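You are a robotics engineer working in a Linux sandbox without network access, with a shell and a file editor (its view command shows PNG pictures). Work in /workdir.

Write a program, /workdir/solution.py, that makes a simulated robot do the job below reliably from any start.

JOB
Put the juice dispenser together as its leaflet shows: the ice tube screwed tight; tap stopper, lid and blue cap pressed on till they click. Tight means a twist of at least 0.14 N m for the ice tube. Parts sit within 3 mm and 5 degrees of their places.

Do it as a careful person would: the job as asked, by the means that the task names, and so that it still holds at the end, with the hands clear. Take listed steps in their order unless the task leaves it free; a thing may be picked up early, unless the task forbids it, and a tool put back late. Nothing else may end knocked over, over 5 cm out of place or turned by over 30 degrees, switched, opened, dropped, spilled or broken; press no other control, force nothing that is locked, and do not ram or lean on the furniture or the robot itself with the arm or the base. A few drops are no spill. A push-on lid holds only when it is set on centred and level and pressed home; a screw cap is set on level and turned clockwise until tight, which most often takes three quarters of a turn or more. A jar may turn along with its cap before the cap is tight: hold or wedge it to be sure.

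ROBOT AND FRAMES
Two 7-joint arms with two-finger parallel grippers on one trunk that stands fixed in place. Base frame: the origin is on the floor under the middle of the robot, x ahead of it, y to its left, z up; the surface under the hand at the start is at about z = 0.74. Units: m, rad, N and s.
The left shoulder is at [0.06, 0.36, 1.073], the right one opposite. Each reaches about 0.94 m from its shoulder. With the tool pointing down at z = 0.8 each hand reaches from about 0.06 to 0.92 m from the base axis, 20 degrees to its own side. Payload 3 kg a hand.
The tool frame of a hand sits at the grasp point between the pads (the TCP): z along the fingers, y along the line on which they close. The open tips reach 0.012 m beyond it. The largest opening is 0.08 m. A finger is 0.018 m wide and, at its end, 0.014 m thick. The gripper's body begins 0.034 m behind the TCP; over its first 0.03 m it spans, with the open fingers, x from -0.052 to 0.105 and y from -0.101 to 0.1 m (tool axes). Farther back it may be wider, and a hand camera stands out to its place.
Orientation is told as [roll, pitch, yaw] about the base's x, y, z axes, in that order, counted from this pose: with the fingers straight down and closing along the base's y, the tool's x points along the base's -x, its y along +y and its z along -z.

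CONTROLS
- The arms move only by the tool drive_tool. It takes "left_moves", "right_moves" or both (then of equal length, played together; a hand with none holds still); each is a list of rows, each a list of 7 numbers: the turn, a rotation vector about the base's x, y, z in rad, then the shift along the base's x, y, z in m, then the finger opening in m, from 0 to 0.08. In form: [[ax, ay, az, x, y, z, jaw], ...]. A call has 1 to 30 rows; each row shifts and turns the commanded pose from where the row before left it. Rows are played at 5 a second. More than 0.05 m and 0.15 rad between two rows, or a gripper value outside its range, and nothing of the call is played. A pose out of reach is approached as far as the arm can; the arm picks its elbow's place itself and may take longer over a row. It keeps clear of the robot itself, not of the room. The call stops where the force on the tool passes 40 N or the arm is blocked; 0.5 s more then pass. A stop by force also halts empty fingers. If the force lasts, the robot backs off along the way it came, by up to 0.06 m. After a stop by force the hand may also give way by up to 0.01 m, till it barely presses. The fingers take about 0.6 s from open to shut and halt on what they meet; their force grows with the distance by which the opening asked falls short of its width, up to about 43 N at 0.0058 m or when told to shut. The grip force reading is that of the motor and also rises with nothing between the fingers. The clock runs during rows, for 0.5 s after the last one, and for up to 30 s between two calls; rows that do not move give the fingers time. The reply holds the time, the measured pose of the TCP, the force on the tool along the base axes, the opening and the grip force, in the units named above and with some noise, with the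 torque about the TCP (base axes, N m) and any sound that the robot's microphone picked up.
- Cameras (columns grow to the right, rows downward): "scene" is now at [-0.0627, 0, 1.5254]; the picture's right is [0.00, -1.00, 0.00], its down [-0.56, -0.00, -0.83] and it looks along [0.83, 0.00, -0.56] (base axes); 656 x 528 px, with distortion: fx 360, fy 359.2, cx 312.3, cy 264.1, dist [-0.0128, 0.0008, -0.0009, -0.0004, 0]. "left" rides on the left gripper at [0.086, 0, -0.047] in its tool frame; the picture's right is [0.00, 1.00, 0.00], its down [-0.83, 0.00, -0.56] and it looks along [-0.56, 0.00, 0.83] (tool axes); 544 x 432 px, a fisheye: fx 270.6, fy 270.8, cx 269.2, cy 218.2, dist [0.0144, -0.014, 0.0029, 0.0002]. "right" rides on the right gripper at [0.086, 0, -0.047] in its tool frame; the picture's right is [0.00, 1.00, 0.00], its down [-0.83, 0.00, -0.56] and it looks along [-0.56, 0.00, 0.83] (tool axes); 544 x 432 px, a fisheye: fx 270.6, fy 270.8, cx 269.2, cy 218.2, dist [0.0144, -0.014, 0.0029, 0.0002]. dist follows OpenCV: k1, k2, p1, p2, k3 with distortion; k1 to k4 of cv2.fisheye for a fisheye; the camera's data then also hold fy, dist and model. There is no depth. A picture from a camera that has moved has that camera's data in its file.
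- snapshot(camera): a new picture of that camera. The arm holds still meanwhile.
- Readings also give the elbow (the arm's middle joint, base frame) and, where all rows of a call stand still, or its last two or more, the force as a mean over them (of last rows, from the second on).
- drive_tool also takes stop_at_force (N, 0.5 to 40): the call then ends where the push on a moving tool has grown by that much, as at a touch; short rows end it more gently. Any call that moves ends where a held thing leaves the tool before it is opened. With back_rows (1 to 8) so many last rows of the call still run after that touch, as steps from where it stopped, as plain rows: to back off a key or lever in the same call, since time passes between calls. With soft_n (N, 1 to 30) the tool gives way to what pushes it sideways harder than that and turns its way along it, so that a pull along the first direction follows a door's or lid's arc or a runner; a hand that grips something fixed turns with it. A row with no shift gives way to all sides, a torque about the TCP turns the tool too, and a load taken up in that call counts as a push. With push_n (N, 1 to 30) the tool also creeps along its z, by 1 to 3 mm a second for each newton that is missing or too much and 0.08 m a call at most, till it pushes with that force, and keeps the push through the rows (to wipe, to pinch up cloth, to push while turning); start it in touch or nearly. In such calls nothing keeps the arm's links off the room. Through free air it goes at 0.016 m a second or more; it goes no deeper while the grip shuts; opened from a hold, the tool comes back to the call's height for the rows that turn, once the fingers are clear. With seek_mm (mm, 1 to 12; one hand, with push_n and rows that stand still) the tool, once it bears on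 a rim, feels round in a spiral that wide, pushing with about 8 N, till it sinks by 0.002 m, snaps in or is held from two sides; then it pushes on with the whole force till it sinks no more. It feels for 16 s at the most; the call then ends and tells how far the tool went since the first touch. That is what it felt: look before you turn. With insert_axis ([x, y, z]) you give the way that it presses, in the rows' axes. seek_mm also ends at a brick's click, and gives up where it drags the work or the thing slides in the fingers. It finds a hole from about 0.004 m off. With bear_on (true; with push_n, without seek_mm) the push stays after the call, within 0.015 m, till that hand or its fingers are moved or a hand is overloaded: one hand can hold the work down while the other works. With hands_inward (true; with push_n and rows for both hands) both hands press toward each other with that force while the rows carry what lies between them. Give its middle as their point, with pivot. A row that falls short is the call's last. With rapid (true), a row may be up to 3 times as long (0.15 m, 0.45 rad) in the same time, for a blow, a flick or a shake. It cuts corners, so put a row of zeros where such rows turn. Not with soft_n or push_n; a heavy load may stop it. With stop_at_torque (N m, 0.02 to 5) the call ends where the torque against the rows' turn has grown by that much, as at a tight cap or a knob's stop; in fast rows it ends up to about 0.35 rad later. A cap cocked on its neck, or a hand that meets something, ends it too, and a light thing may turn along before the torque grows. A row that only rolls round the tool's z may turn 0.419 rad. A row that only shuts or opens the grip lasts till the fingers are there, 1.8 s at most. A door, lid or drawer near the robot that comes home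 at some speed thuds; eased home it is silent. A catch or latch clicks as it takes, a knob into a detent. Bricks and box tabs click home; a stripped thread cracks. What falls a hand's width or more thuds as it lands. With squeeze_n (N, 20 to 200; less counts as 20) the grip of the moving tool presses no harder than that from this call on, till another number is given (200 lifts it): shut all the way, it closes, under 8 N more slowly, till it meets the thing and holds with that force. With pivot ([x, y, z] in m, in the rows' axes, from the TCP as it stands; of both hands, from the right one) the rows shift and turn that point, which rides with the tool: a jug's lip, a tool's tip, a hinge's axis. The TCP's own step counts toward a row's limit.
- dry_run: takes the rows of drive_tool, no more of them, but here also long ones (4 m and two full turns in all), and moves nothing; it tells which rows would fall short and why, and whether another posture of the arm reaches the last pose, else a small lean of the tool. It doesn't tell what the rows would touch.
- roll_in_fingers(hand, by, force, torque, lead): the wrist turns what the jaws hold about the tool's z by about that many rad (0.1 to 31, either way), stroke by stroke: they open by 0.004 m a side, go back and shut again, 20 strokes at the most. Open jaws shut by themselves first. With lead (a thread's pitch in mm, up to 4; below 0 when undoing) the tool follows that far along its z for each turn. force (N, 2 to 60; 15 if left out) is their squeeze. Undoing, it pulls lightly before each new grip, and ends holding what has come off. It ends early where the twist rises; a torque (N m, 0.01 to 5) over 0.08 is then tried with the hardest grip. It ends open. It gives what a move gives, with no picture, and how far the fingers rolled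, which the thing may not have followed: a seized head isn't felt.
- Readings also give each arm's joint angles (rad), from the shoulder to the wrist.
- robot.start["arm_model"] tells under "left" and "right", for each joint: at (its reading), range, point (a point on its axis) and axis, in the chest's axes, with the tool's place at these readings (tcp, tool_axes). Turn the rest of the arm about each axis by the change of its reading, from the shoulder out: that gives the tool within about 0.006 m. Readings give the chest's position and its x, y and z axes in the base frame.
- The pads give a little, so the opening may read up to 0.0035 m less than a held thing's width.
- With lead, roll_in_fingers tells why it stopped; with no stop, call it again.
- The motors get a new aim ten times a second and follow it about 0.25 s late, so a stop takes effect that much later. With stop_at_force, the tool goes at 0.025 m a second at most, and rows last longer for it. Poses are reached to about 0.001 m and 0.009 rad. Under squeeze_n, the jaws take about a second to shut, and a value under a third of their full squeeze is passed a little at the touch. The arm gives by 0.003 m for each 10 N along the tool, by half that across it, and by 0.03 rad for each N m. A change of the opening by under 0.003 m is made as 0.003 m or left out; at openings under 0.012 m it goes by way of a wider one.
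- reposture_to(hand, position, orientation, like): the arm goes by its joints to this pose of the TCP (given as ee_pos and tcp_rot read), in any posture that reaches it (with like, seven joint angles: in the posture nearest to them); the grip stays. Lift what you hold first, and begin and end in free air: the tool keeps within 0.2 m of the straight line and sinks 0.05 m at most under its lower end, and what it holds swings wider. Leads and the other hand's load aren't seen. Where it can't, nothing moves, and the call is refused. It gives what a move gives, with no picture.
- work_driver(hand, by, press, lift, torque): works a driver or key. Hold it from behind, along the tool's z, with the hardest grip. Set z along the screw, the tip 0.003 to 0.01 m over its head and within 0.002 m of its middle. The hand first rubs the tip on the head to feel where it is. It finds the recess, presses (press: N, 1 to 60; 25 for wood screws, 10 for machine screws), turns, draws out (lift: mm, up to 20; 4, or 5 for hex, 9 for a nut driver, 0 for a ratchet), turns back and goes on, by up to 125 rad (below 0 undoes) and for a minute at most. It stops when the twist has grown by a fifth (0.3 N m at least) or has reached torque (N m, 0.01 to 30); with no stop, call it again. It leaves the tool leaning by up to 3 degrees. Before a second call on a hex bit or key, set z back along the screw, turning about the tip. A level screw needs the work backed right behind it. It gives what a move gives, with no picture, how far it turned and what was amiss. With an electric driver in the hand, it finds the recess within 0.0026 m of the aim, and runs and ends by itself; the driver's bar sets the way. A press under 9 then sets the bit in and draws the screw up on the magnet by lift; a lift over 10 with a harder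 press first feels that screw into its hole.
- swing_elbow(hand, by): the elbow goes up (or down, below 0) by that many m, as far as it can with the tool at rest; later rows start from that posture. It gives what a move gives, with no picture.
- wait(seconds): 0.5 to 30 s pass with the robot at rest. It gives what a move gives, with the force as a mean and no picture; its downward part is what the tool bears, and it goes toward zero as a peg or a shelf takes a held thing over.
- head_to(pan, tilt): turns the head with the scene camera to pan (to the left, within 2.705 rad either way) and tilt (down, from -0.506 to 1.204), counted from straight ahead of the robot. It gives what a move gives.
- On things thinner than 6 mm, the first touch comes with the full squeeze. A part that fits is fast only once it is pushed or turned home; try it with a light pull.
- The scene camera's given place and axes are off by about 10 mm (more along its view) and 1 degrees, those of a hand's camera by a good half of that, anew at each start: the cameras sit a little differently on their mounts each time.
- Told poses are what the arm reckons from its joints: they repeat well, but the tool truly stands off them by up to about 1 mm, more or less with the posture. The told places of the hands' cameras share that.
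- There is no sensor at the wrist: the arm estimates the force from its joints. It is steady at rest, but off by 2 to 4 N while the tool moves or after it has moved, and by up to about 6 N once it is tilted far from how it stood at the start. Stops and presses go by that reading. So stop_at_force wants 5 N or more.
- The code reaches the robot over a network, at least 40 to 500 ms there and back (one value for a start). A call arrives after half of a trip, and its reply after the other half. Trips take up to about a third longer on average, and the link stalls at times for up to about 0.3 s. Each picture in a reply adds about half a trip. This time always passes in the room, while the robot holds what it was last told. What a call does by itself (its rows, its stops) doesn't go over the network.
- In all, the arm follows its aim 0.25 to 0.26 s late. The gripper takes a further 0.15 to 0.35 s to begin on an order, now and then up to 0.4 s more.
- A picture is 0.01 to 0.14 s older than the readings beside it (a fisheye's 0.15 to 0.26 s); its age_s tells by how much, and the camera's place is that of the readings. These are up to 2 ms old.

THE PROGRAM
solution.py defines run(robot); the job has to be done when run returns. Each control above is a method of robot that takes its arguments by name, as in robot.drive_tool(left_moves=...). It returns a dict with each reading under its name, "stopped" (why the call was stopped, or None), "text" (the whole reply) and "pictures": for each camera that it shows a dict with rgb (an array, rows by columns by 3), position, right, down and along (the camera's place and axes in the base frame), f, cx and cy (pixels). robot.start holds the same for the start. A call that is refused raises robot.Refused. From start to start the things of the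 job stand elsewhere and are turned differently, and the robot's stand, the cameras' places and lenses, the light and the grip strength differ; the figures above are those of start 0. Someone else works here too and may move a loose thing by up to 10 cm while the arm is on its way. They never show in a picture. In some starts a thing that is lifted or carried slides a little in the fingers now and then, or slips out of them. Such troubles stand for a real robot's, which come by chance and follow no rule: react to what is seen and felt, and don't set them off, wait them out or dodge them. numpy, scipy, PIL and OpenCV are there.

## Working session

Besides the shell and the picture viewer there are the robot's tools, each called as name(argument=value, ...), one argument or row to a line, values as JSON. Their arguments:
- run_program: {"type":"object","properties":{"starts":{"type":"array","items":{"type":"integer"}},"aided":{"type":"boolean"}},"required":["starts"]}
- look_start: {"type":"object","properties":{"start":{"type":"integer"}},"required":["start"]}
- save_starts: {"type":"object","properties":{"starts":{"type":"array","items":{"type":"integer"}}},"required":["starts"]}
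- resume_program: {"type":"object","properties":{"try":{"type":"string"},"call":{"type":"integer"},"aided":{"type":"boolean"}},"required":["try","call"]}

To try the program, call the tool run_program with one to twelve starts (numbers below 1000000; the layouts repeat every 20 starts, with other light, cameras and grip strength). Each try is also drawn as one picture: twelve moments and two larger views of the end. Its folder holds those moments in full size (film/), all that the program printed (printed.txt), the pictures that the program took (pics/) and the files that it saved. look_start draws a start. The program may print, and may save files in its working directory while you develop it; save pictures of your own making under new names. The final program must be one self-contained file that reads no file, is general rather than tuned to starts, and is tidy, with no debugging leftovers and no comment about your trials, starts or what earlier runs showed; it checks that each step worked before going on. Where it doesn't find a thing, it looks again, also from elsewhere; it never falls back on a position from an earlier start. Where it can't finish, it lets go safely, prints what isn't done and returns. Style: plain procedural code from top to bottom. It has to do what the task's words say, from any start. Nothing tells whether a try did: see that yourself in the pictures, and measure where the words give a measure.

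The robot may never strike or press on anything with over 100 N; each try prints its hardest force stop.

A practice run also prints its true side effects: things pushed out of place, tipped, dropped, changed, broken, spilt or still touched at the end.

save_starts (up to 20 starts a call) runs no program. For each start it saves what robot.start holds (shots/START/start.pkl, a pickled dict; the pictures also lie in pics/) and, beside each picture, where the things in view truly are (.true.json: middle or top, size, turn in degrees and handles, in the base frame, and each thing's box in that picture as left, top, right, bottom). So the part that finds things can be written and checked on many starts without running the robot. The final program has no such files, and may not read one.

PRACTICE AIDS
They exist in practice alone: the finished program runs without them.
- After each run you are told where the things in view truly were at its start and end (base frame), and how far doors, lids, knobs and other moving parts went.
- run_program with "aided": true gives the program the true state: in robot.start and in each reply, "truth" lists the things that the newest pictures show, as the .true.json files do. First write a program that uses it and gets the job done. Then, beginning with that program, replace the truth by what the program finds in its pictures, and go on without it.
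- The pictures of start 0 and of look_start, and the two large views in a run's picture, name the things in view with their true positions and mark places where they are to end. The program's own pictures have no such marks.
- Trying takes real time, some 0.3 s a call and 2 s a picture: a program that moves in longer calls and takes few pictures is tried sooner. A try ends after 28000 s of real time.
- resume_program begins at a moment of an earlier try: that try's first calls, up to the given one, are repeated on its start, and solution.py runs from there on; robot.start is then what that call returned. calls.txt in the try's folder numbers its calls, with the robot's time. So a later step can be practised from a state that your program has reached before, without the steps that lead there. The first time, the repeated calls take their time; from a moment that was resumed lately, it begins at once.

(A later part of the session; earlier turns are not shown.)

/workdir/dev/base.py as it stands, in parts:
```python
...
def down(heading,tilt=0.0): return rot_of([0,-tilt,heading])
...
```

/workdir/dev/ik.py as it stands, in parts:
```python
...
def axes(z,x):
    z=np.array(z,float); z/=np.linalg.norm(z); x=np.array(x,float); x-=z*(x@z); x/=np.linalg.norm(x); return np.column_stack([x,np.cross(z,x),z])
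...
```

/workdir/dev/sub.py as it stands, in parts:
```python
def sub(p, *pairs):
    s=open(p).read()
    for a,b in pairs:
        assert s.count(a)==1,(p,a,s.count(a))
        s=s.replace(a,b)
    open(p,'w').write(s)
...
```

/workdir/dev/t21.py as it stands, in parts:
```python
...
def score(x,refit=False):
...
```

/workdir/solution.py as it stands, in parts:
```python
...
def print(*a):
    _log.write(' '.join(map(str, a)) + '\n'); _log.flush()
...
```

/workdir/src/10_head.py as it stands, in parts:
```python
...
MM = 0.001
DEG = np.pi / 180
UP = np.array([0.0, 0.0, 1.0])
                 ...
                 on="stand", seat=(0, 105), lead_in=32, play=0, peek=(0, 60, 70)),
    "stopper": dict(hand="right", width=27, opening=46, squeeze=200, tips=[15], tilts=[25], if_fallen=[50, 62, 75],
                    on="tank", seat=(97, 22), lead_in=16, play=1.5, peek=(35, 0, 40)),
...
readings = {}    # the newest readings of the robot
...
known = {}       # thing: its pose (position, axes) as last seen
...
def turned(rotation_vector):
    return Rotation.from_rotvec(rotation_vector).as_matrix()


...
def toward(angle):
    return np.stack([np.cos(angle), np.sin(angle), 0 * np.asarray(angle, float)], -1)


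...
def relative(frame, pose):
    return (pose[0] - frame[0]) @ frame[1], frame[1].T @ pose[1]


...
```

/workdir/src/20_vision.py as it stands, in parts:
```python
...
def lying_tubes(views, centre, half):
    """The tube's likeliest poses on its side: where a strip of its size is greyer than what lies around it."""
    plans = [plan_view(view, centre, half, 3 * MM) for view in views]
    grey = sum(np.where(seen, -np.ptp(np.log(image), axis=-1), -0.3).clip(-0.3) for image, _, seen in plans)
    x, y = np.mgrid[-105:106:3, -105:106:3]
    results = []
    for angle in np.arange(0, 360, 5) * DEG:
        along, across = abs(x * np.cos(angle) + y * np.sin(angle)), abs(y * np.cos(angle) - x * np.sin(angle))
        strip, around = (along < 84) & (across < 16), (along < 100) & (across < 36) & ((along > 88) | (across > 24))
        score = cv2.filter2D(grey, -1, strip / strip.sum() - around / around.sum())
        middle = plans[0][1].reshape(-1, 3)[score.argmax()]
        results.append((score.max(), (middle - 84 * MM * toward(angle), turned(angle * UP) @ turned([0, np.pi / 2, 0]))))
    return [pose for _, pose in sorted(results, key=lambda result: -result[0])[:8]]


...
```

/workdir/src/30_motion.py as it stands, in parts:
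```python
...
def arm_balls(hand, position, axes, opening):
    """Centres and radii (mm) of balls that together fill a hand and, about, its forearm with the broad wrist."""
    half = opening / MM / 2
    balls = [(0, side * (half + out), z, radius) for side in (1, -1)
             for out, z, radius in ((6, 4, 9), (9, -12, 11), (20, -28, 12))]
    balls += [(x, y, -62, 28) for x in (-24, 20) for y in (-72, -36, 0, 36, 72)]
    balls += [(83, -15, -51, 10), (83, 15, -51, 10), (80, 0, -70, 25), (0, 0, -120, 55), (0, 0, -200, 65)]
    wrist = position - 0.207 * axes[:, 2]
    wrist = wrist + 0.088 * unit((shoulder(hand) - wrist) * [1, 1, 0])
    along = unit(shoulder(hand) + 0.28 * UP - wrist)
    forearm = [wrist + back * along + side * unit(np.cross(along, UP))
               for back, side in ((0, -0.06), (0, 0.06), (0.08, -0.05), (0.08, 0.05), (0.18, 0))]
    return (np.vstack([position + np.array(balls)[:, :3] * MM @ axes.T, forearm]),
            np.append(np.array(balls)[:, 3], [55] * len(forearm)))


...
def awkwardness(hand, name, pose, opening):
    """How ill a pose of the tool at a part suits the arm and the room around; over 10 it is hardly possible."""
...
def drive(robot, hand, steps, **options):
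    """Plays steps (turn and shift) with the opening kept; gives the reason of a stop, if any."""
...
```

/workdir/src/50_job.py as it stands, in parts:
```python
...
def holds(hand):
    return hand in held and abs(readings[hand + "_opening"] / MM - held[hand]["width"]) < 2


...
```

```bash
cd /workdir && cat src/50_job.py
```

```text
# ---------------------------------------------------------------- the steps of the job

def swing_stand(robot, middle, goal, turn):
    """Lifts the gripped stand a little, shifts its middle to the goal, turns it there and sets it down."""
    hand = "left"
    start, stand = tool(hand), known["stand"]
    lifted = [(start[0] + share * 12 * MM * UP, start[1]) for share in (0, 0.33, 0.67, 1, 1)]
    shifted = [(lifted[-1][0] + share * (goal - middle), start[1]) for share in np.linspace(0, 1, 9)]
    swung = [nudged(shifted[-1], np.array([0, 0, 0, 0, 0, angle]), (goal, np.eye(3)))
             for angle in np.linspace(0, turn, 2 + int(abs(turn) / 0.09))]
    lowered = [(swung[-1][0] - share * 10 * MM * UP, swung[-1][1]) for share in (0.33, 0.67, 1)]
    drive(robot, hand, steps_along(lifted + shifted + swung + lowered))
    position, axes = combined(tool(hand), relative(start, stand))
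    note_place("stand", (position, turned(bearing(axes[:, 0]) * UP)))


def turn_stand(robot):
    """Sets the stand between the trays with its tap side toward the robot, where both hands can work at it."""
    hand, wanted = "left", -160 * DEG
    for _ in range(6):
        position, axes = known["stand"]
        facing, middle, gap = bearing(axes[:, 0]), position + 35 * MM * axes[:, 0], middle_of_trays()
        goal = np.array([np.clip(middle[0], gap[0] - 0.055, max(0.62, gap[0] - 0.055)), gap[1], middle[2]])
        turn = wrapped(wanted - facing)
        if abs(turn + 5 * DEG) < 20 * DEG and np.linalg.norm(goal - middle) < 0.05:
            return
        easy = easy_heading(hand, middle)
        heading = min(facing + np.pi * np.arange(-3, 4), key=lambda angle: abs(angle + turn / 2 - easy))
        fork = np.array([67, 0, 130]) * MM, pointing(heading - facing)
        planned = combined(known["stand"], fork)
        park(robot, "right")
        jaw[hand] = 0.05
        travel(robot, hand, planned[0] + 0.09 * UP, planned[1])
        if not seen_again(look(robot, hand), "stand"):
            search(robot, hand, "stand")
        grasp = combined(known["stand"], fork)
        if not is_at(hand, grasp[0] + 0.09 * UP, grasp[1], 6):
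            continue
        move(robot, hand, grasp[0] + 0.03 * UP, grasp[1])
        if not feel(robot, hand, *grasp, 5 * MM, 8):
            set_jaw(robot, hand, 0, squeeze_n=200)
        if abs(readings[hand + "_opening"] - 29 * MM) < 3 * MM:
            swing_stand(robot, middle, goal, turn)
        set_jaw(robot, hand, 0.05)
        rise(robot, hand, 0.06)
        if not seen_again(view_from(robot, hand, known["stand"][0] + 0.08 * UP, 0, 0, 0.25, 0.95), "stand"):
            search(robot, hand, "stand")
    raise RuntimeError("the stand could not be turned")


def grasp_at(name, pose, heading, tilt, tips):
    """The tool's pose that grips a part; the tank is taken by its wall, the others across their middle."""
    height = (tips + 12 * np.cos(tilt) + 9 * np.sin(tilt)) * MM
    if name == "tank":
        return combined(pose, (np.array([0, -59.7 * MM, height]), pointing(np.pi) @ turned([3 * DEG, 0, 0])))
    lean = Rotation.align_vectors([pose[1][:, 2]], [UP])[0].as_matrix()
    return pose[0] + height * pose[1][:, 2], lean @ pointing(heading, tilt)


def working_heading(name):
    """The heading of the hand as it sets a part in: from the tap's side, as straight as there is room for."""
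    part, seat = PARTS[name], seat_of(name)
    if not part["peek"][0]:
        return bearing(seat[0] - shoulder(part["hand"])) * (part["hand"] == "right")

    def room(heading):
        pose = grasp_at(name, seat, heading, part["tilts"][0] * DEG, part["tips"][0])
        return min(clearance(part["hand"], *pose, part["opening"] * MM, (name, "stand", *placed)), 5 * MM)

    return max(bearing(-seat[1][:, 0]) + np.array([0, -10, 10, -20, 20]) * DEG, key=room)


def usual_grip(robot, name):
    """The tool's pose in the part's frame from which it can be set in, clear of other things and within reach.

    Gives None where the part lies too badly for that.
    """
    part, seat = PARTS[name], seat_of(name)
    hand, opening = part["hand"], part["opening"] * MM
    over_seat = seat[0] + (part["lead_in"] + 12) * MM * UP, seat[1]
    outward, at_seat = bearing(known[name][0] - shoulder(hand)), working_heading(name)
    fallen = bool(lean_of(known[name]) > 5 * DEG)

    def stations(choice):
        position, axes = grasp_at(name, known[name], *choice)
        return (position + 0.07 * UP, axes), (position, axes), grasp_at(name, over_seat, at_seat, *choice[1:])

    def room(choice):
        grasp = stations(choice)[1]
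        floor = over_floor(hand, *grasp, opening) / MM
        return min(clearance(hand, *grasp, opening, (name, name + "'s peg")) / MM, 8 + 3 * floor)

    def cost(choice):
        heading, tilt, tips = choice
        reach, gap = [overreach(hand, *pose) / MM for pose in stations(choice)], room(choice)
        cramped = max(-370 - min(reach), 0) / 30
        return (3 * max(*reach, 0) + cramped - min(gap, 8) - 3 * min(gap, 2)
                + abs(heading - outward / 2) + 3 * tilt + 10 * max(tilt - 0.9, 0) + tips)

    swings = range(-135, 225, 3) if fallen else range(-100, 131, 10)
    choices = sorted(((outward + swing * DEG, tilt * DEG, tips) for swing in swings
                      for tilt in part["tilts"] + part.get("if_fallen", []) * fallen for tips in part["tips"]), key=cost)
    if (fallen or name == "tank") and (room(choices[0]) < 0 or stations(choices[0])[1][1][2, 2] > -0.5):
        return None
    for choice in choices[:8] + choices[:1]:
        above, grasp, setting = stations(choice)
        if can_follow(robot, hand, [*route(hand, tool(hand), above), grasp, *route(hand, grasp, setting)]):
            break
    trace("grasp", None, None, how=np.array(choice) / [DEG, DEG, 1], room=room(choice), reach=overreach(hand, *grasp) / MM)
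    return relative(known[name], grasp)


def poses_at_home(name, grip, opening):
    """The tool's poses that stand a part on its place on the tray, as (awkwardness, pose), the best first."""
    turns = range(-40, 41, 10) if name in FACING else range(0, 360, 15)
    poses = [combined((home[name][0], turned(turn * DEG * UP) @ home[name][1]), grip) for turn in turns]
    rated = [(awkwardness(PARTS[name]["hand"], name, pose, opening), pose) for pose in poses]
    return sorted(rated, key=lambda each: each[0])


def spare_grip(robot, name):
    """The left tool's pose, in the part's frame, that best takes a part which has fallen over; None if none does."""
    hand, (radius, height, width, least, most) = "left", SPARE_GRIPS[name]
    opening = (width + 16) * MM
    level = bearing(np.cross(known[name][1][:, 2], UP) @ known[name][1])
    choices = []
    for around in level + np.arange(0, 360, 15) * DEG:
        for lean in np.outer(np.arange(least, most + 1, 5), (DEG, -DEG)).flat:
            for heading in (around - np.pi / 2, around + np.pi / 2)[:2 if radius else 1]:
                grip = (radius * toward(around) + height * UP) * MM, pointing(heading, lean)
                position, axes = combined(known[name], grip)
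                if axes[2, 2] < -0.6:
                    short = np.clip((MM - over_floor(hand, position, axes, opening)) / -axes[2, 2], 0, 12 * MM)
                    pose = position - short * axes[:, 2], axes
                    cost = awkwardness(hand, name, pose, opening) + 0.3 * short / MM + 8 * abs(axes[2, 1]) * (not radius)
                    choices.append((cost, relative(known[name], pose)))
    choices = sorted(choices, key=lambda choice: choice[0])[:60]
    if name in TALL:
        choices.sort(key=lambda choice: choice[0] + poses_at_home(name, choice[1], opening)[0][0])
    for cost, grip in choices[:10]:
        position, axes = combined(known[name], grip)
        before = position - 0.07 * axes[:, 2], axes
        trace("spare", hand, None, cost=cost, at=position / MM, z=axes[:, 2] * 10, floor=over_floor(hand, position, axes, opening) / MM, room=clearance(hand, position, axes, opening, (name, name + "'s peg")) / MM)
        way = [*route(hand, tool(hand), before), (position, axes), raised(hand, (position, axes), 1.0)]
        if cost < 40 and can_follow(robot, hand, way):
            return grip
    return None


def drag_free(robot, name):
    """Drags a part that no hand can get round into the open, under the light push of the shut fingertips."""
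    hand, rims, loose = PARTS[name]["hand"], rims_of(name, known[name]), set(PARTS) - {*placed, *TALL} | {name}
    top = rims[rims[:, 2] > rims[:, 2].max() - 2 * MM].mean(0) + 12 * MM * UP

    def openness(shift):
        """Loose parts in the way are pushed along; the tray's rim and all else must be kept off."""
        return np.prod([np.clip(gap_to_things(rims + share * shift, 0, apart_from), least, 15 * MM)
                        for share in (0.2, 0.5, 1) for apart_from, least in ((loose, MM / 10), ([name], 3 * MM))])

    shift = max(0.05 * toward(np.arange(0, 360, 15) * DEG), key=openness)
    poses = [(top, pointing(easy_heading(hand, top) + swing * DEG)) for swing in range(-120, 121, 15)]
    position, axes = min(poses, key=lambda pose: awkwardness(hand, name, pose, 0))
    make_ready(robot, hand)
    jaw[hand] = 0.0
    travel(robot, hand, position + 0.03 * UP, axes)
    if feel(robot, hand, position - 0.025 * UP, axes, 3 * MM, 5):
        drive(robot, hand, [[0, 0, 0, *shift / 12]] * 12, push_n=6)
    rise(robot, hand, 0.06)


def holds(hand):
    return hand in held and abs(readings[hand + "_opening"] / MM - held[hand]["width"]) < 2


def close_on(robot, hand, name, grip, width, tries):
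    """Feels its way over the last stretch to a part and grips it; the fingertips may touch down just before."""
    position, axes = combined(known[name], grip)
    if feel(robot, hand, position, axes, 5 * MM, 8):
        if not is_at(hand, position, axes, 3):
            raise RuntimeError(f"the hand touched something on its way to the {name}")
        move(robot, hand, tool(hand)[0] - 1.5 * MM * axes[:, 2], axes)
    pose = relative(tool(hand), known[name])
    set_jaw(robot, hand, 0, squeeze_n=PARTS[name]["squeeze"])
    trace("shut", None, None, opening=readings[hand + "_opening"] / MM)
    if abs(readings[hand + "_opening"] / MM - width) > min(2.5, width / 2):
        raise RuntimeError(f"the fingers did not close on the {name}")
    held[hand] = dict(name=name, pose=pose, width=readings[hand + "_opening"] / MM, taken=tool(hand), tries=tries)


def make_ready(robot, hand):
    park(robot, OTHER[hand])
    if is_twisted(hand):
        park(robot, hand)


def pick(robot, name):
    """Goes near a part, measures it from there and, unless it has moved, grips it and lifts it."""
    part = PARTS[name]
    if "tank" not in placed:
        turn_stand(robot)
    if name not in known:
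        search(robot, part["hand"], name)
    make_ready(robot, part["hand"])
    if grip := usual_grip(robot, name):
        hand, width, opening, tries = part["hand"], part["width"], part["opening"], 2
        closing = grip[1][:, 1]
        way_out = UP if name == "tank" else unit(np.cross(closing, np.cross(known[name][1][2], closing)))
    else:
        hand, width, opening, tries = "left", SPARE_GRIPS[name][2], SPARE_GRIPS[name][2] + 16, 0
        make_ready(robot, hand)
        if not (grip := spare_grip(robot, name)):
            drag_free(robot, name)
            raise RuntimeError(f"the {name} lay where no hand could get round it")
        way_out = -grip[1][:, 2]

    def before(distance):
        return combined(known[name], (grip[0] + distance * way_out, grip[1]))

    jaw[hand] = opening * MM
    travel(robot, hand, *before(0.07))
    if not seen_again(look(robot, hand), name):
        raise RuntimeError(f"the {name} is not where it was")
    if is_at(hand, *before(0.07), 8):
        move(robot, hand, *before(0.035))
        close_on(robot, hand, name, grip, width, tries)
        rise(robot, hand, max(part["lead_in"] + 10, 35) * MM)


def pass_over(robot, name):
    """Turns a part over: the left hand, which holds its underside, gives it to the right one high over the table."""
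    part = PARTS[name]
    park(robot, "right")
    park(robot, "left")
    swing_arm(robot, "left", OFFER_AT, OFFER_TURN, PASSING["left"])
    measure_grip(look(robot, "left"))
    across = bearing(held["left"]["pose"][1][1])
    grip = grasp_at(name, (np.zeros(3), np.eye(3)), across, part["tilts"][-1] * DEG, part["tips"][0])
    position, axes = combined(known[name], (grip[0] + 0.12 * UP, grip[1]))
    set_jaw(robot, "right", part["opening"] * MM)
    swing_arm(robot, "right", position, Rotation.from_matrix(axes @ FINGERS_DOWN).as_euler("xyz"), PASSING["right"])
    move(robot, "right", *combined(known[name], (grip[0] + 0.03 * UP, grip[1])))
    close_on(robot, "right", name, grip, part["width"], 2)
    let_go(robot, "left")
    move(robot, "left", tool("left")[0] - 0.08 * known[name][1][:, 2], tool("left")[1])
    park(robot, "left")
    park(robot, "right")


def set_down(robot, name):
    """Stands the held part on its place on the tray; one that is held by its underside goes back where it lay."""
    hand = next(iter(held))
    make_ready(robot, hand)
    choices = [(0, held[hand]["taken"])]
    if hand == PARTS[name]["hand"]:
        choices = poses_at_home(name, inverse(held[hand]["pose"]), (held[hand]["width"] + 16) * MM)
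    for _, (position, axes) in choices[:8] + choices[:1]:
        if can_follow(robot, hand, [*route(hand, tool(hand), (position + 0.05 * UP, axes)), (position, axes)]):
            break
    goal = combined((position, axes), held[hand]["pose"])
    travel(robot, hand, position + 0.05 * UP, axes)
    measure_grip(look(robot, hand))
    position, axes = combined(goal, inverse(held[hand]["pose"]))
    move(robot, hand, position + 0.03 * UP, axes)
    feel(robot, hand, position - 4 * MM * UP, axes, 3 * MM, 6)
    trace("set down", name, known[name], proud=(known[name][0] - home[name][0]) / MM)
    let_go(robot, hand)
    known[name] = goal
    move(robot, hand, *raised(hand, (position - 0.05 * axes[:, 2], axes), position[2] + 0.04))
    rise(robot, hand, 0.03)


def tool_over_seat(name, heading, height):
    """The tool's pose that holds the part upright, at height over its place."""
    offset, grip_axes = held[PARTS[name]["hand"]]["pose"]
    position, axes = seat_of(name)
    if name == "tank":
        tool_axes = axes @ grip_axes.T
    else:
        upward = grip_axes[:, 2]
        sideways = unit(np.array([0, 1, 0]) - upward[1] * upward)
        tool_axes = turned(heading * UP) @ np.array([np.cross(sideways, upward), sideways, upward])
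    return position + height * UP - tool_axes @ offset, tool_axes


def measure_seat(view, name):
    """Measures what takes a part, and tells whether it is in sight. The clear tank is centred by the stand."""
    if name != "stopper":
        return seen_again(view, PARTS[name]["on"])
    if not seen_again(view, "stand"):
        return False
    tank = seat_of("tank")[0], known["tank"][1]
    known["tank"] = tank[0], fitted([view], "tank", tank, (0, 0, 1.5, 0, 0, 4))[1]
    return True


def line_up(robot, name):
    """Measures the held part and its place in one picture; tells whether the place is still about where it was."""
    hand, before = PARTS[name]["hand"], seat_of(name)[0]
    view = look(robot, hand)
    if not holds(hand):
        raise RuntimeError(f"the {name} slipped out of the fingers")
    measure_grip(view)
    if not measure_seat(view, name):
        draw_back(robot, hand)
        search(robot, hand, "stand" if name == "stopper" else PARTS[name]["on"])
        return False
    return np.linalg.norm(seat_of(name)[0] - before) < 10 * MM


def hold_tank(robot):
    """Rests the left fingers on the back of the tank's rim, so that the push on the tap cannot tip it."""
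    hand = "left"
    jaw[hand] = 0.0
    rim = np.array([-60.5, 0, 150]) * MM, pointing(np.pi / 2, 25 * DEG)
    position, axes = combined(known["tank"], rim)
    travel(robot, hand, position + 0.025 * UP, axes)
    if not feel(robot, hand, position - 6 * MM * UP, axes, 2 * MM, 6) or not is_at(hand, position, axes, 4):
        raise RuntimeError("the left fingers did not come to rest on the tank's rim")


def set_in(robot, name):
    """Carries the held part over its place, lines both up and lowers it till it rests."""
    part = PARTS[name]
    hand, (back, sideways, up) = part["hand"], np.array(part["peek"]) * MM
    for _ in range(3):
        heading = working_heading(name)
        position, axes = tool_over_seat(name, heading, up)
        ahead = heading_of(hand, position, axes)
        position = position - back * toward(ahead) + SIDE[hand] * sideways * toward(ahead + np.pi / 2)
        travel(robot, hand, within_reach(hand, position, axes), axes)
        if line_up(robot, name):
            break
    else:
        raise RuntimeError(f"the {part['on']} does not stay where it was seen")
    if name == "stopper":
        hold_tank(robot)
    hover = (part["lead_in"] + 10) * MM
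    position, axes = tool_over_seat(name, heading, hover)
    if back:
        move(robot, hand, position - 0.6 * back * toward(ahead), axes)
    else:
        move(robot, hand, *raised(hand, (position, axes), tool(hand)[0][2]))
    move(robot, hand, position, axes)
    if not line_up(robot, name):
        raise RuntimeError(f"the {part['on']} has moved")
    move(robot, hand, *tool_over_seat(name, heading, hover - 7 * MM))
    touched = feel(robot, hand, *tool_over_seat(name, heading, -6 * MM), 2 * MM, 6)
    trace("lowered", None, None, touched=touched, proud=(known[name][0] - seat_of(name)[0]) / MM, heard=str(heard))
    if not holds(hand) or not -3.5 < (known[name][0] - seat_of(name)[0])[2] / MM < part["play"] + 3:
        raise RuntimeError(f"the {name} did not go into its place")


def clicked():
    return any("snap" in sound or "click" in sound for sound in heard)


def press_home(robot, name):
    """Presses the part straight down, harder each time, till it clicks."""
    hand = PARTS[name]["hand"]
    if name == "stopper":
        drive(robot, "left", [np.zeros(6)] * 8, push_n=15, insert_axis=[0, 0, -1], bear_on=True)
    for force in (27, 30):
        if not clicked():
            drive(robot, hand, [np.zeros(6)] * 20, push_n=force, insert_axis=[0, 0, -1])
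    if not clicked():
        drive(robot, hand, [[0, 0, 0, 0, 0, -0.5 * MM]] * 28, stop_at_force=36 - max(readings[hand + "_wrist_force"][2], 0))
    trace("pressed", None, None, proud=(known[name][0] - seat_of(name)[0]) / MM, force=np.array(readings[hand + "_wrist_force"]), heard=str(heard))
    if not clicked():
        raise RuntimeError(f"the {name} did not click")


def screw_tight(robot):
    """Turns the tube down its two turns of thread, till the twist has risen; a tube that jams early is undone."""
    grip, rolled = held.pop("left"), 0.0
    for _ in range(2):
        reply = robot.roll_in_fingers(hand="left", by=20, force=20, torque=TIGHT, lead=2)
        stopped, rolled = noted(reply) or "", rolled + abs(reply["fingers rolled"])
        trace("rolled", None, None, rolled=rolled, stopped=stopped, heard=str(heard))
        if "torque" in stopped and rolled > 8:
            return
        if stopped:
            noted(robot.roll_in_fingers(hand="left", by=-rolled - 2, force=40, lead=-2))
            break
    set_jaw(robot, "left", 0)
    held["left"] = grip
    raise RuntimeError("the tube did not screw down tight")


def draw_back(robot, hand):
    """Takes a hand up and away from its work; one that leans also goes back, from under what is over it."""
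    position, axes = tool(hand)
    back = -0.06 * axes[:, 2] * [1, 1, 0]
    if np.linalg.norm(back) > 0.02:
        move(robot, hand, position + 0.025 * UP, axes)
        move(robot, hand, position + back + 0.03 * UP, axes)
    move(robot, hand, *raised(hand, (position + back, axes), min(position[2] + 0.08, 1.25)))


def let_go(robot, hand):
    held.pop(hand, None)
    set_jaw(robot, hand, min(max(readings[hand + "_opening"] + 16 * MM, 32 * MM), 0.08))


def in_place(robot, name):
    """Looks whether a part sits in its place."""
    view = look(robot, PARTS[name]["hand"])
    known[name] = seat_of(name)
    measure_seat(view, name)
    seat = seat_of(name)
    pose = fitted([view], name, seat, (4, 4, 3, 2, 2, 5 * (name in FACING)))
    trace("seat", None, None, off=(pose[0] - seat[0]) / MM, turn=turn_between(seat[1], pose[1]) / DEG)
    known[name] = seat[0], turned(bearing(pose[1][:, 0]) * UP)
    return is_there([view], name, pose) and np.linalg.norm(pose[0] - seat[0]) < 4 * MM


def fit_part(robot, name):
    """Sets the held part in, fastens it and checks it."""
    hand = PARTS[name]["hand"]
    held[hand]["tries"] -= 1
    set_in(robot, name)
    if name in PRESSED:
        press_home(robot, name)
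    if name == "tube":
        screw_tight(robot)
    let_go(robot, hand)
    if name in (*PRESSED, "tube"):
        known[name] = seat_of(name)
        placed.append(name)
    draw_back(robot, hand)
    if name not in placed:
        if not in_place(robot, name):
            raise RuntimeError(f"the {name} is not seen in its place")
        placed.append(name)


def recover(robot, name):
    """Gets both hands clear after trouble with a part, and finds the part anew unless it is still held."""
    hand = PARTS[name]["hand"]
    noted(robot.wait(seconds=1))
    for each in (hand, OTHER[hand]):
        if each not in parked:
            if not holds(each) and (each in held or jaw[each] == 0):
                let_go(robot, each)
            if not succeeds(robot, draw_back, each):
                park(robot, each)
    make_ready(robot, hand)
    if not held and name not in placed:
        search(robot, hand, name)


def next_step(name):
    hand = PARTS[name]["hand"]
    if hand not in held:
        return pass_over if held else pick
    return fit_part if held[hand]["tries"] else set_down


def see_through(robot, name):
    """Takes a part's steps till it is in its place, and recovers from trouble; in the end it lays down what it holds."""
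    heard.clear()
    troubles = 0
    for _ in range(24):
        step = next_step(name) if troubles < 8 else set_down if held else None
        if name in placed or not step:
            break
        if not succeeds(robot, step, name):
            troubles += 1 if succeeds(robot, recover, name) else 3
    return name in placed


def assemble(robot):
    survey_trays(robot)
    for survey in (survey_left, survey_right):
        if not any(succeeds(robot, survey, swing) for swing in (0, 15, -15)):
            return
    home.update({name: known[name] for name in PARTS})
    for name in PARTS:
        trace("=====", name, None)
        if not see_through(robot, name):
            return


def run(robot):
    readings.update(robot.start)
    for camera in ("scene", *SIDE):
        mount[camera], table[camera] = np.zeros(6), 0.74
    jaw.update(left=0.08, right=0.08)
    succeeds(robot, assemble)
    for hand in SIDE:
        succeeds(robot, park, hand)
    missing = [name for name in PARTS if name not in placed]
    print("Not done: " + ", ".join(missing) + "." if missing else "The dispenser is put together.")
```

```bash
cd /workdir && cat dev/log.py dev/mk.sh dev/mk3.sh dev/lab3.py dev/sub.py dev/tr.sh dev/mv.sh
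```

```text
# ---- development logging
import pickle as _pickle, copy as _copy, traceback as _tb
_views = []
_look = look
_truth = {}
_TN={'stand':'dispenser stand','cup':'drip cup','grid':'drip grid','tank':'dispenser tank','stopper':'tap stopper','tube':'ice tube','lid':'dispenser lid','cap':'ice tube cap','parts tray':'dispenser parts tray','tank tray':'dispenser tank tray'}
_log = open('trace.txt', 'w')
def print(*a):
    _log.write(' '.join(map(str, a)) + '\n'); _log.flush()
def look(robot, camera):
    snap = robot.snapshot
    got = {}
    class P:
        def wait(self, **k): return robot.wait(**k)
        def snapshot(self, **k):
            got.update(snap(**k)); return got
    view = _look(P(), camera)
    t = got.get('truth') or []
    for e in t: _truth[e['name']] = e
    d = {k: v for k, v in view.items() if k not in ('image', 'grain', 'rgb')}
    d.update(png=cv2.imencode('.png', view['rgb'][:, :, ::-1])[1], truth=t, known=_copy.deepcopy(known), held=_copy.deepcopy(held), mount=_copy.deepcopy(mount), table=dict(table), clock=readings['clock'], told=got['pictures'][camera]['position'])
    _pickle.dump(d, open('view%03d.pkl' % len(_views), 'wb'))
    print('[view %d %s t=%.0f call %d]' % (len(_views), camera, readings['clock'], _calls[0]))
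    _views.append(1)
    return view
def _fmt(v):
    if isinstance(v, np.ndarray): return '(' + ' '.join('%.1f' % x for x in v) + ')'
    if isinstance(v, (float, np.floating)): return '%.2f' % v
    return str(v)
def trace(tag, name, pose, **k):
    s = '  ' + tag + ' ' + (name or '')
    t = _truth.get(_TN.get(name))
    if t and pose is not None:
        a = np.radians(t['yaw'] - 90); c = np.array([*t['centre'][:2], t['foot_top_z'][0]])
        mid = pose[0] + pose[1] @ np.array([{'stand': 0.035, 'tank': 0.0235}.get(name, 0), 0, t['size'][2] / 2])
        s += ' ERR' + _fmt((mid - t['centre']) / MM)
        if name in FACING: s += ' yaw %.1f' % (wrapped(bearing(pose[1][:, 0]) - a) / DEG)
        tilt = np.degrees(np.arccos(min(1, pose[1][2, 2])))
        if tilt > 0.05 or t['tilt']: s += ' tilt %.1f/%s' % (tilt, t['tilt'])
    elif pose is not None: s += ' at' + _fmt(pose[0] / MM)
    print(s + ' ' + ' '.join(a + '=' + _fmt(b) for a, b in k.items()))
_calls = [0]
_cl = open('moves.txt', 'w')
_run = run
def run(robot):
    class W:
        start = robot.start
        Refused = robot.Refused
        def __getattr__(self, n):
            f = getattr(robot, n)
            def g(**k):
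                r = f(**k); _calls[0] += 1
                if 'clock' in r and n not in ('wait', 'snapshot', 'dry_run'):
                    h = k.get('hand') or ('left' if 'left_moves' in k else 'right')
                    _cl.write('%d %s %s t=%.1f %s rot%s open %.1f grip %.0f F%s M%s q%s %s\n' % (_calls[0], n[:5], h[0], r['clock'], _fmt(np.array(r[h + '_ee_pos']) / MM), _fmt(np.degrees(r[h + '_tcp_rot'])), r[h + '_opening'] / MM, r[h + '_grip_force'], _fmt(np.array(r[h + '_wrist_force'])), np.round(r[h + '_moment'], 2), np.round(r[h + '_joint angles'], 2), {a: b for a, b in k.items() if 'moves' not in a and a != 'hand'})); _cl.flush()
                odd = [l for l in r.get('text', '').split('\n') if l.startswith(('stopped', 'heard')) or 'short' in l]
                if odd and n != 'dry_run': print('    <call %d %s t=%s: %s>' % (_calls[0], n, r.get('clock'), ' | '.join(odd)[:230]))
                return r
            return g
    try:
        _run(W())
    except Exception:
        print(_tb.format_exc()[-900:])
    try:
        t = robot.snapshot(camera='scene').get('truth') or []
        for e in t:
            if e['name'] in _TN.values() and 'tray' not in e['name']: print('  END', e['name'], _fmt(np.array(e['centre']) / MM), 'yaw', e['yaw'], 'tilt', e['tilt'], e['foot_top_z'])
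    except Exception: pass
    import builtins
    builtins.print(''.join(l for l in open('trace.txt') if not l.startswith((' ', '[', '='))) [-600:])
#!/bin/sh
cd /workdir; cat src/*.py dev/log.py > solution.py; python3 -m py_compile solution.py
#!/bin/sh
( cat src/*.py dev/log.py; echo "PLAN = $1"; cat dev/lab3.py ) > solution.py

# ---- lab: knocks parts over once, after their first pick
_pick = pick
_plan = {}
def _flip(robot, name):
    r, h, w, _, _ = SPARE_GRIPS[name]
    park(robot, 'left'); park(robot, 'right')
    measure_grip(look(robot, 'right'))
    heading = bearing(-held['right']['pose'][1][0])
    back = {'cup': 6, 'grid': 11, 'cap': 5, 'stopper': 0, 'lid': 0}[name]
    y = toward(heading); z = UP
    grip = (r * y + (h - back) * UP) * MM, np.column_stack([np.cross(y, z), y, z])
    offer = np.array(OFFER_AT), Rotation.from_euler('xyz', OFFER_TURN).as_matrix() @ FINGERS_DOWN
    p, a = combined(combined(offer, inverse(grip)), inverse(held['right']['pose']))
    swing_arm(robot, 'right', p, Rotation.from_matrix(a @ FINGERS_DOWN).as_euler('xyz'), PASSING['right'])
    set_jaw(robot, 'left', (w + 16) * MM)
    swing_arm(robot, 'left', offer[0] + [0, 0.12, 0], OFFER_TURN, PASSING['left'])
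    move(robot, 'left', *combined(known[name], (grip[0] - 0.03 * UP, grip[1])))
    close_on(robot, 'left', name, grip, w, 0)
    let_go(robot, 'right')
    move(robot, 'right', tool('right')[0] + 0.08 * known[name][1][:, 2], tool('right')[1])
    park(robot, 'right'); park(robot, 'left')
    top = rims_of(name)[:, 2].max()
    spot = home['lid' if name in ('lid', 'cap') else 'cup'][0] + (top + 0.002) * UP
    poses = [combined((spot, turned(t * DEG * UP) @ turned([np.pi, 0, 0])), grip) for t in range(0, 360, 10)]
    p, a = min(poses, key=lambda q: awkwardness('left', name, q, (w + 16) * MM))
    travel(robot, 'left', p + 0.04 * UP, a); feel(robot, 'left', p, a, 4 * MM, 6)
    let_go(robot, 'left'); rise(robot, 'left', 0.08)
def _side(robot, name):
    hand = PARTS[name]['hand']
    if name == 'tube':
        travel(robot, hand, known['tank tray'][0] + [-0.05, -0.03, 0.148], pointing(0.2, -28 * DEG), 0.93)
    else:
        spot = home['lid' if name == 'cap' else 'cup'][0]
        travel(robot, hand, spot + [0.01, -0.01, 0.027 if name == 'stopper' else 0.045], pointing(-0.7, (-50 if name == 'stopper' else -57) * DEG), 0.86)
    set_jaw(robot, hand, 0.075)
def _drop(robot, name):
    # lets go at a random place along the real way to the seat
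    hand = PARTS[name]['hand']; part = PARTS[name]
    heading = working_heading(name)
    way = [tool(hand), *route(hand, tool(hand), tool_over_seat(name, heading, max(part['peek'][2], part['lead_in'] + 30) * MM))]
    path = [q for a, b in zip(way, way[1:]) for q in path_between(hand, a, b, 0.03)[1:]]
    k = int(len(path) * _rng.uniform(0.1, 0.85)); print('  LAB at', k, len(path))
    drive(robot, hand, steps_along([tool(hand)] + path[:k + 1]))
    set_jaw(robot, hand, 0.08)
def _toss(robot, name):
    hand = PARTS[name]['hand']; p, a = tool(hand)
    travel(robot, hand, p + 0.03 * toward(_rng.uniform(0, 7)) + 0.03 * UP, a @ turned([0, _rng.uniform(-0.3, 0.5), 0]))
    set_jaw(robot, hand, 0.08)
def pick(robot, name):
    global _rng
    if not _plan:
        seed = int(abs(np.sum(robot.start['left_ee_pos']) + np.sum(robot.start['right_ee_pos']) + robot.start['pictures']['scene']['rgb'].mean()) * 1e4)
        _rng = np.random.default_rng(seed); _plan.update(PLAN[seed % len(PLAN)], done=1); print('  PLAN', _plan)
    _pick(robot, name)
    if held and name in _plan:
        mode = _plan.pop(name); print('  LAB', name, mode)
        {'flip': _flip, 'side': _side, 'toss': _toss, 'drop': _drop}[mode](robot, name)
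        raise RuntimeError('LAB dropped the ' + name)
def sub(p, *pairs):
    s=open(p).read()
    for a,b in pairs:
        assert s.count(a)==1,(p,a,s.count(a))
        s=s.replace(a,b)
    open(p,'w').write(s)
def between(p, a, b, new):
    s=open(p).read(); i=s.index(a); j=s.index(b,i) if b else len(s)
    open(p,'w').write(s[:i]+new+s[j:])
#!/bin/sh
# usage: tr.sh run from-pattern
sed -n "/$2/,\$p" runs/$1/trace.txt | grep -v "^  File\|^    [a-z~^]\|every row is in reach" | sed -E 's/the force on the tool changed by as much.*/touch>/; s/ (length|contrast)=[0-9.]+//g' | cut -c1-${3:-170}
#!/bin/sh
sed -E 's/ +/ /g' runs/$1/moves.txt | awk -v a=$2 -v b=$3 '$1>=a && $1<=b' | cut -c1-200
```

```bash
cd /workdir && rm -rf src_v3 && cp -r src src_v3 && python3 - <<'EOF'
exec(open('dev/sub.py').read())
sub('src/10_head.py', ('width=27, opening=46', 'width=27, opening=41'))
sub('src/30_motion.py', ("""    balls += [(83, -15, -51, 10), (83, 15, -51, 10), (80, 0, -70, 25), (0, 0, -120, 55), (0, 0, -200, 65)]
""", """    balls += [(0, y, -92, 32) for y in (-84, -45, 45, 84)]
    balls += [(83, -15, -51, 10), (83, 15, -51, 10), (80, 0, -70, 25), (0, 0, -120, 58), (0, 0, -200, 78)]
"""))
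EOF
cat > dev/final.py <<'EOF'
import glob, re, py_compile
text = ''.join(open(p).read() for p in sorted(glob.glob('/workdir/src/*.py')))
lines = [l for l in text.split('\n') if not re.match(r'\s*trace\(', l)]
text = '\n'.join(lines)
text = re.sub(r'\n+(# -{20,})', r'\n\n\n\1', text)
open('/workdir/solution.py', 'w').write(text)
py_compile.compile('/workdir/solution.py', doraise=True)
for i, l in enumerate(text.split('\n'), 1):
    if len(l) > 120: print('LONG', i, len(l), l.strip()[:70])
    if 'trace' in l: print('TRACE', i, l)
print(len(text.split('\n')), 'lines')
EOF
python3 dev/final.py; python3 -m pyflakes solution.py 2>&1 | head
```

```text
LONG 455 121 results.append((score.max(), (middle - 84 * MM * toward(angle), turned
LONG 1116 121 for tilt in part["tilts"] + part.get("if_fallen", []) * fallen for tip
LONG 1148 121 cost = awkwardness(hand, name, pose, opening) + 0.3 * short / MM + 8 *
LONG 1375 124 drive(robot, hand, [[0, 0, 0, 0, 0, -0.5 * MM]] * 28, stop_at_force=36
LONG 1465 121 """Takes a part's steps till it is in its place, and recovers from tro
1498 lines
python3.13: No module named pyflakes
```

```bash
cd /workdir && python3 - <<'EOF'
exec(open('dev/sub.py').read())
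sub('src/20_vision.py', ("""        results.append((score.max(), (middle - 84 * MM * toward(angle), turned(angle * UP) @ turned([0, np.pi / 2, 0]))))
""", """        lying = turned(angle * UP) @ turned([0, np.pi / 2, 0])
        results.append((score.max(), (middle - 84 * MM * toward(angle), lying)))
"""))
sub('src/50_job.py', ("""    choices = sorted(((outward + swing * DEG, tilt * DEG, tips) for swing in swings
                      for tilt in part["tilts"] + part.get("if_fallen", []) * fallen for tips in part["tips"]), key=cost)
""", """    tilts = part["tilts"] + part.get("if_fallen", []) * fallen
    choices = [(outward + swing * DEG, tilt * DEG, tips) for swing in swings for tilt in tilts for tips in part["tips"]]
    choices.sort(key=cost)
"""),
("""                    cost = awkwardness(hand, name, pose, opening) + 0.3 * short / MM + 8 * abs(axes[2, 1]) * (not radius)
                    choices.append((cost, relative(known[name], pose)))
""", """                    askew = 0 if radius else abs(axes[2, 1])
                    cost = awkwardness(hand, name, pose, opening) + 0.3 * short / MM + 8 * askew
                    choices.append((cost, relative(known[name], pose)))
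"""),
("""        drive(robot, hand, [[0, 0, 0, 0, 0, -0.5 * MM]] * 28, stop_at_force=36 - max(readings[hand + "_wrist_force"][2], 0))
""", """        pushing = max(readings[hand + "_wrist_force"][2], 0)
        drive(robot, hand, [[0, 0, 0, 0, 0, -0.5 * MM]] * 28, stop_at_force=36 - pushing)
"""),
("""Takes a part's steps till it is in its place, and recovers from trouble; in the end it lays down what it holds.""",
 """Takes a part's steps till it is in its place, and recovers from trouble; at worst it lays the part down."""))
EOF
python3 dev/final.py; sh dev/mk.sh
```

```text
1502 lines
```

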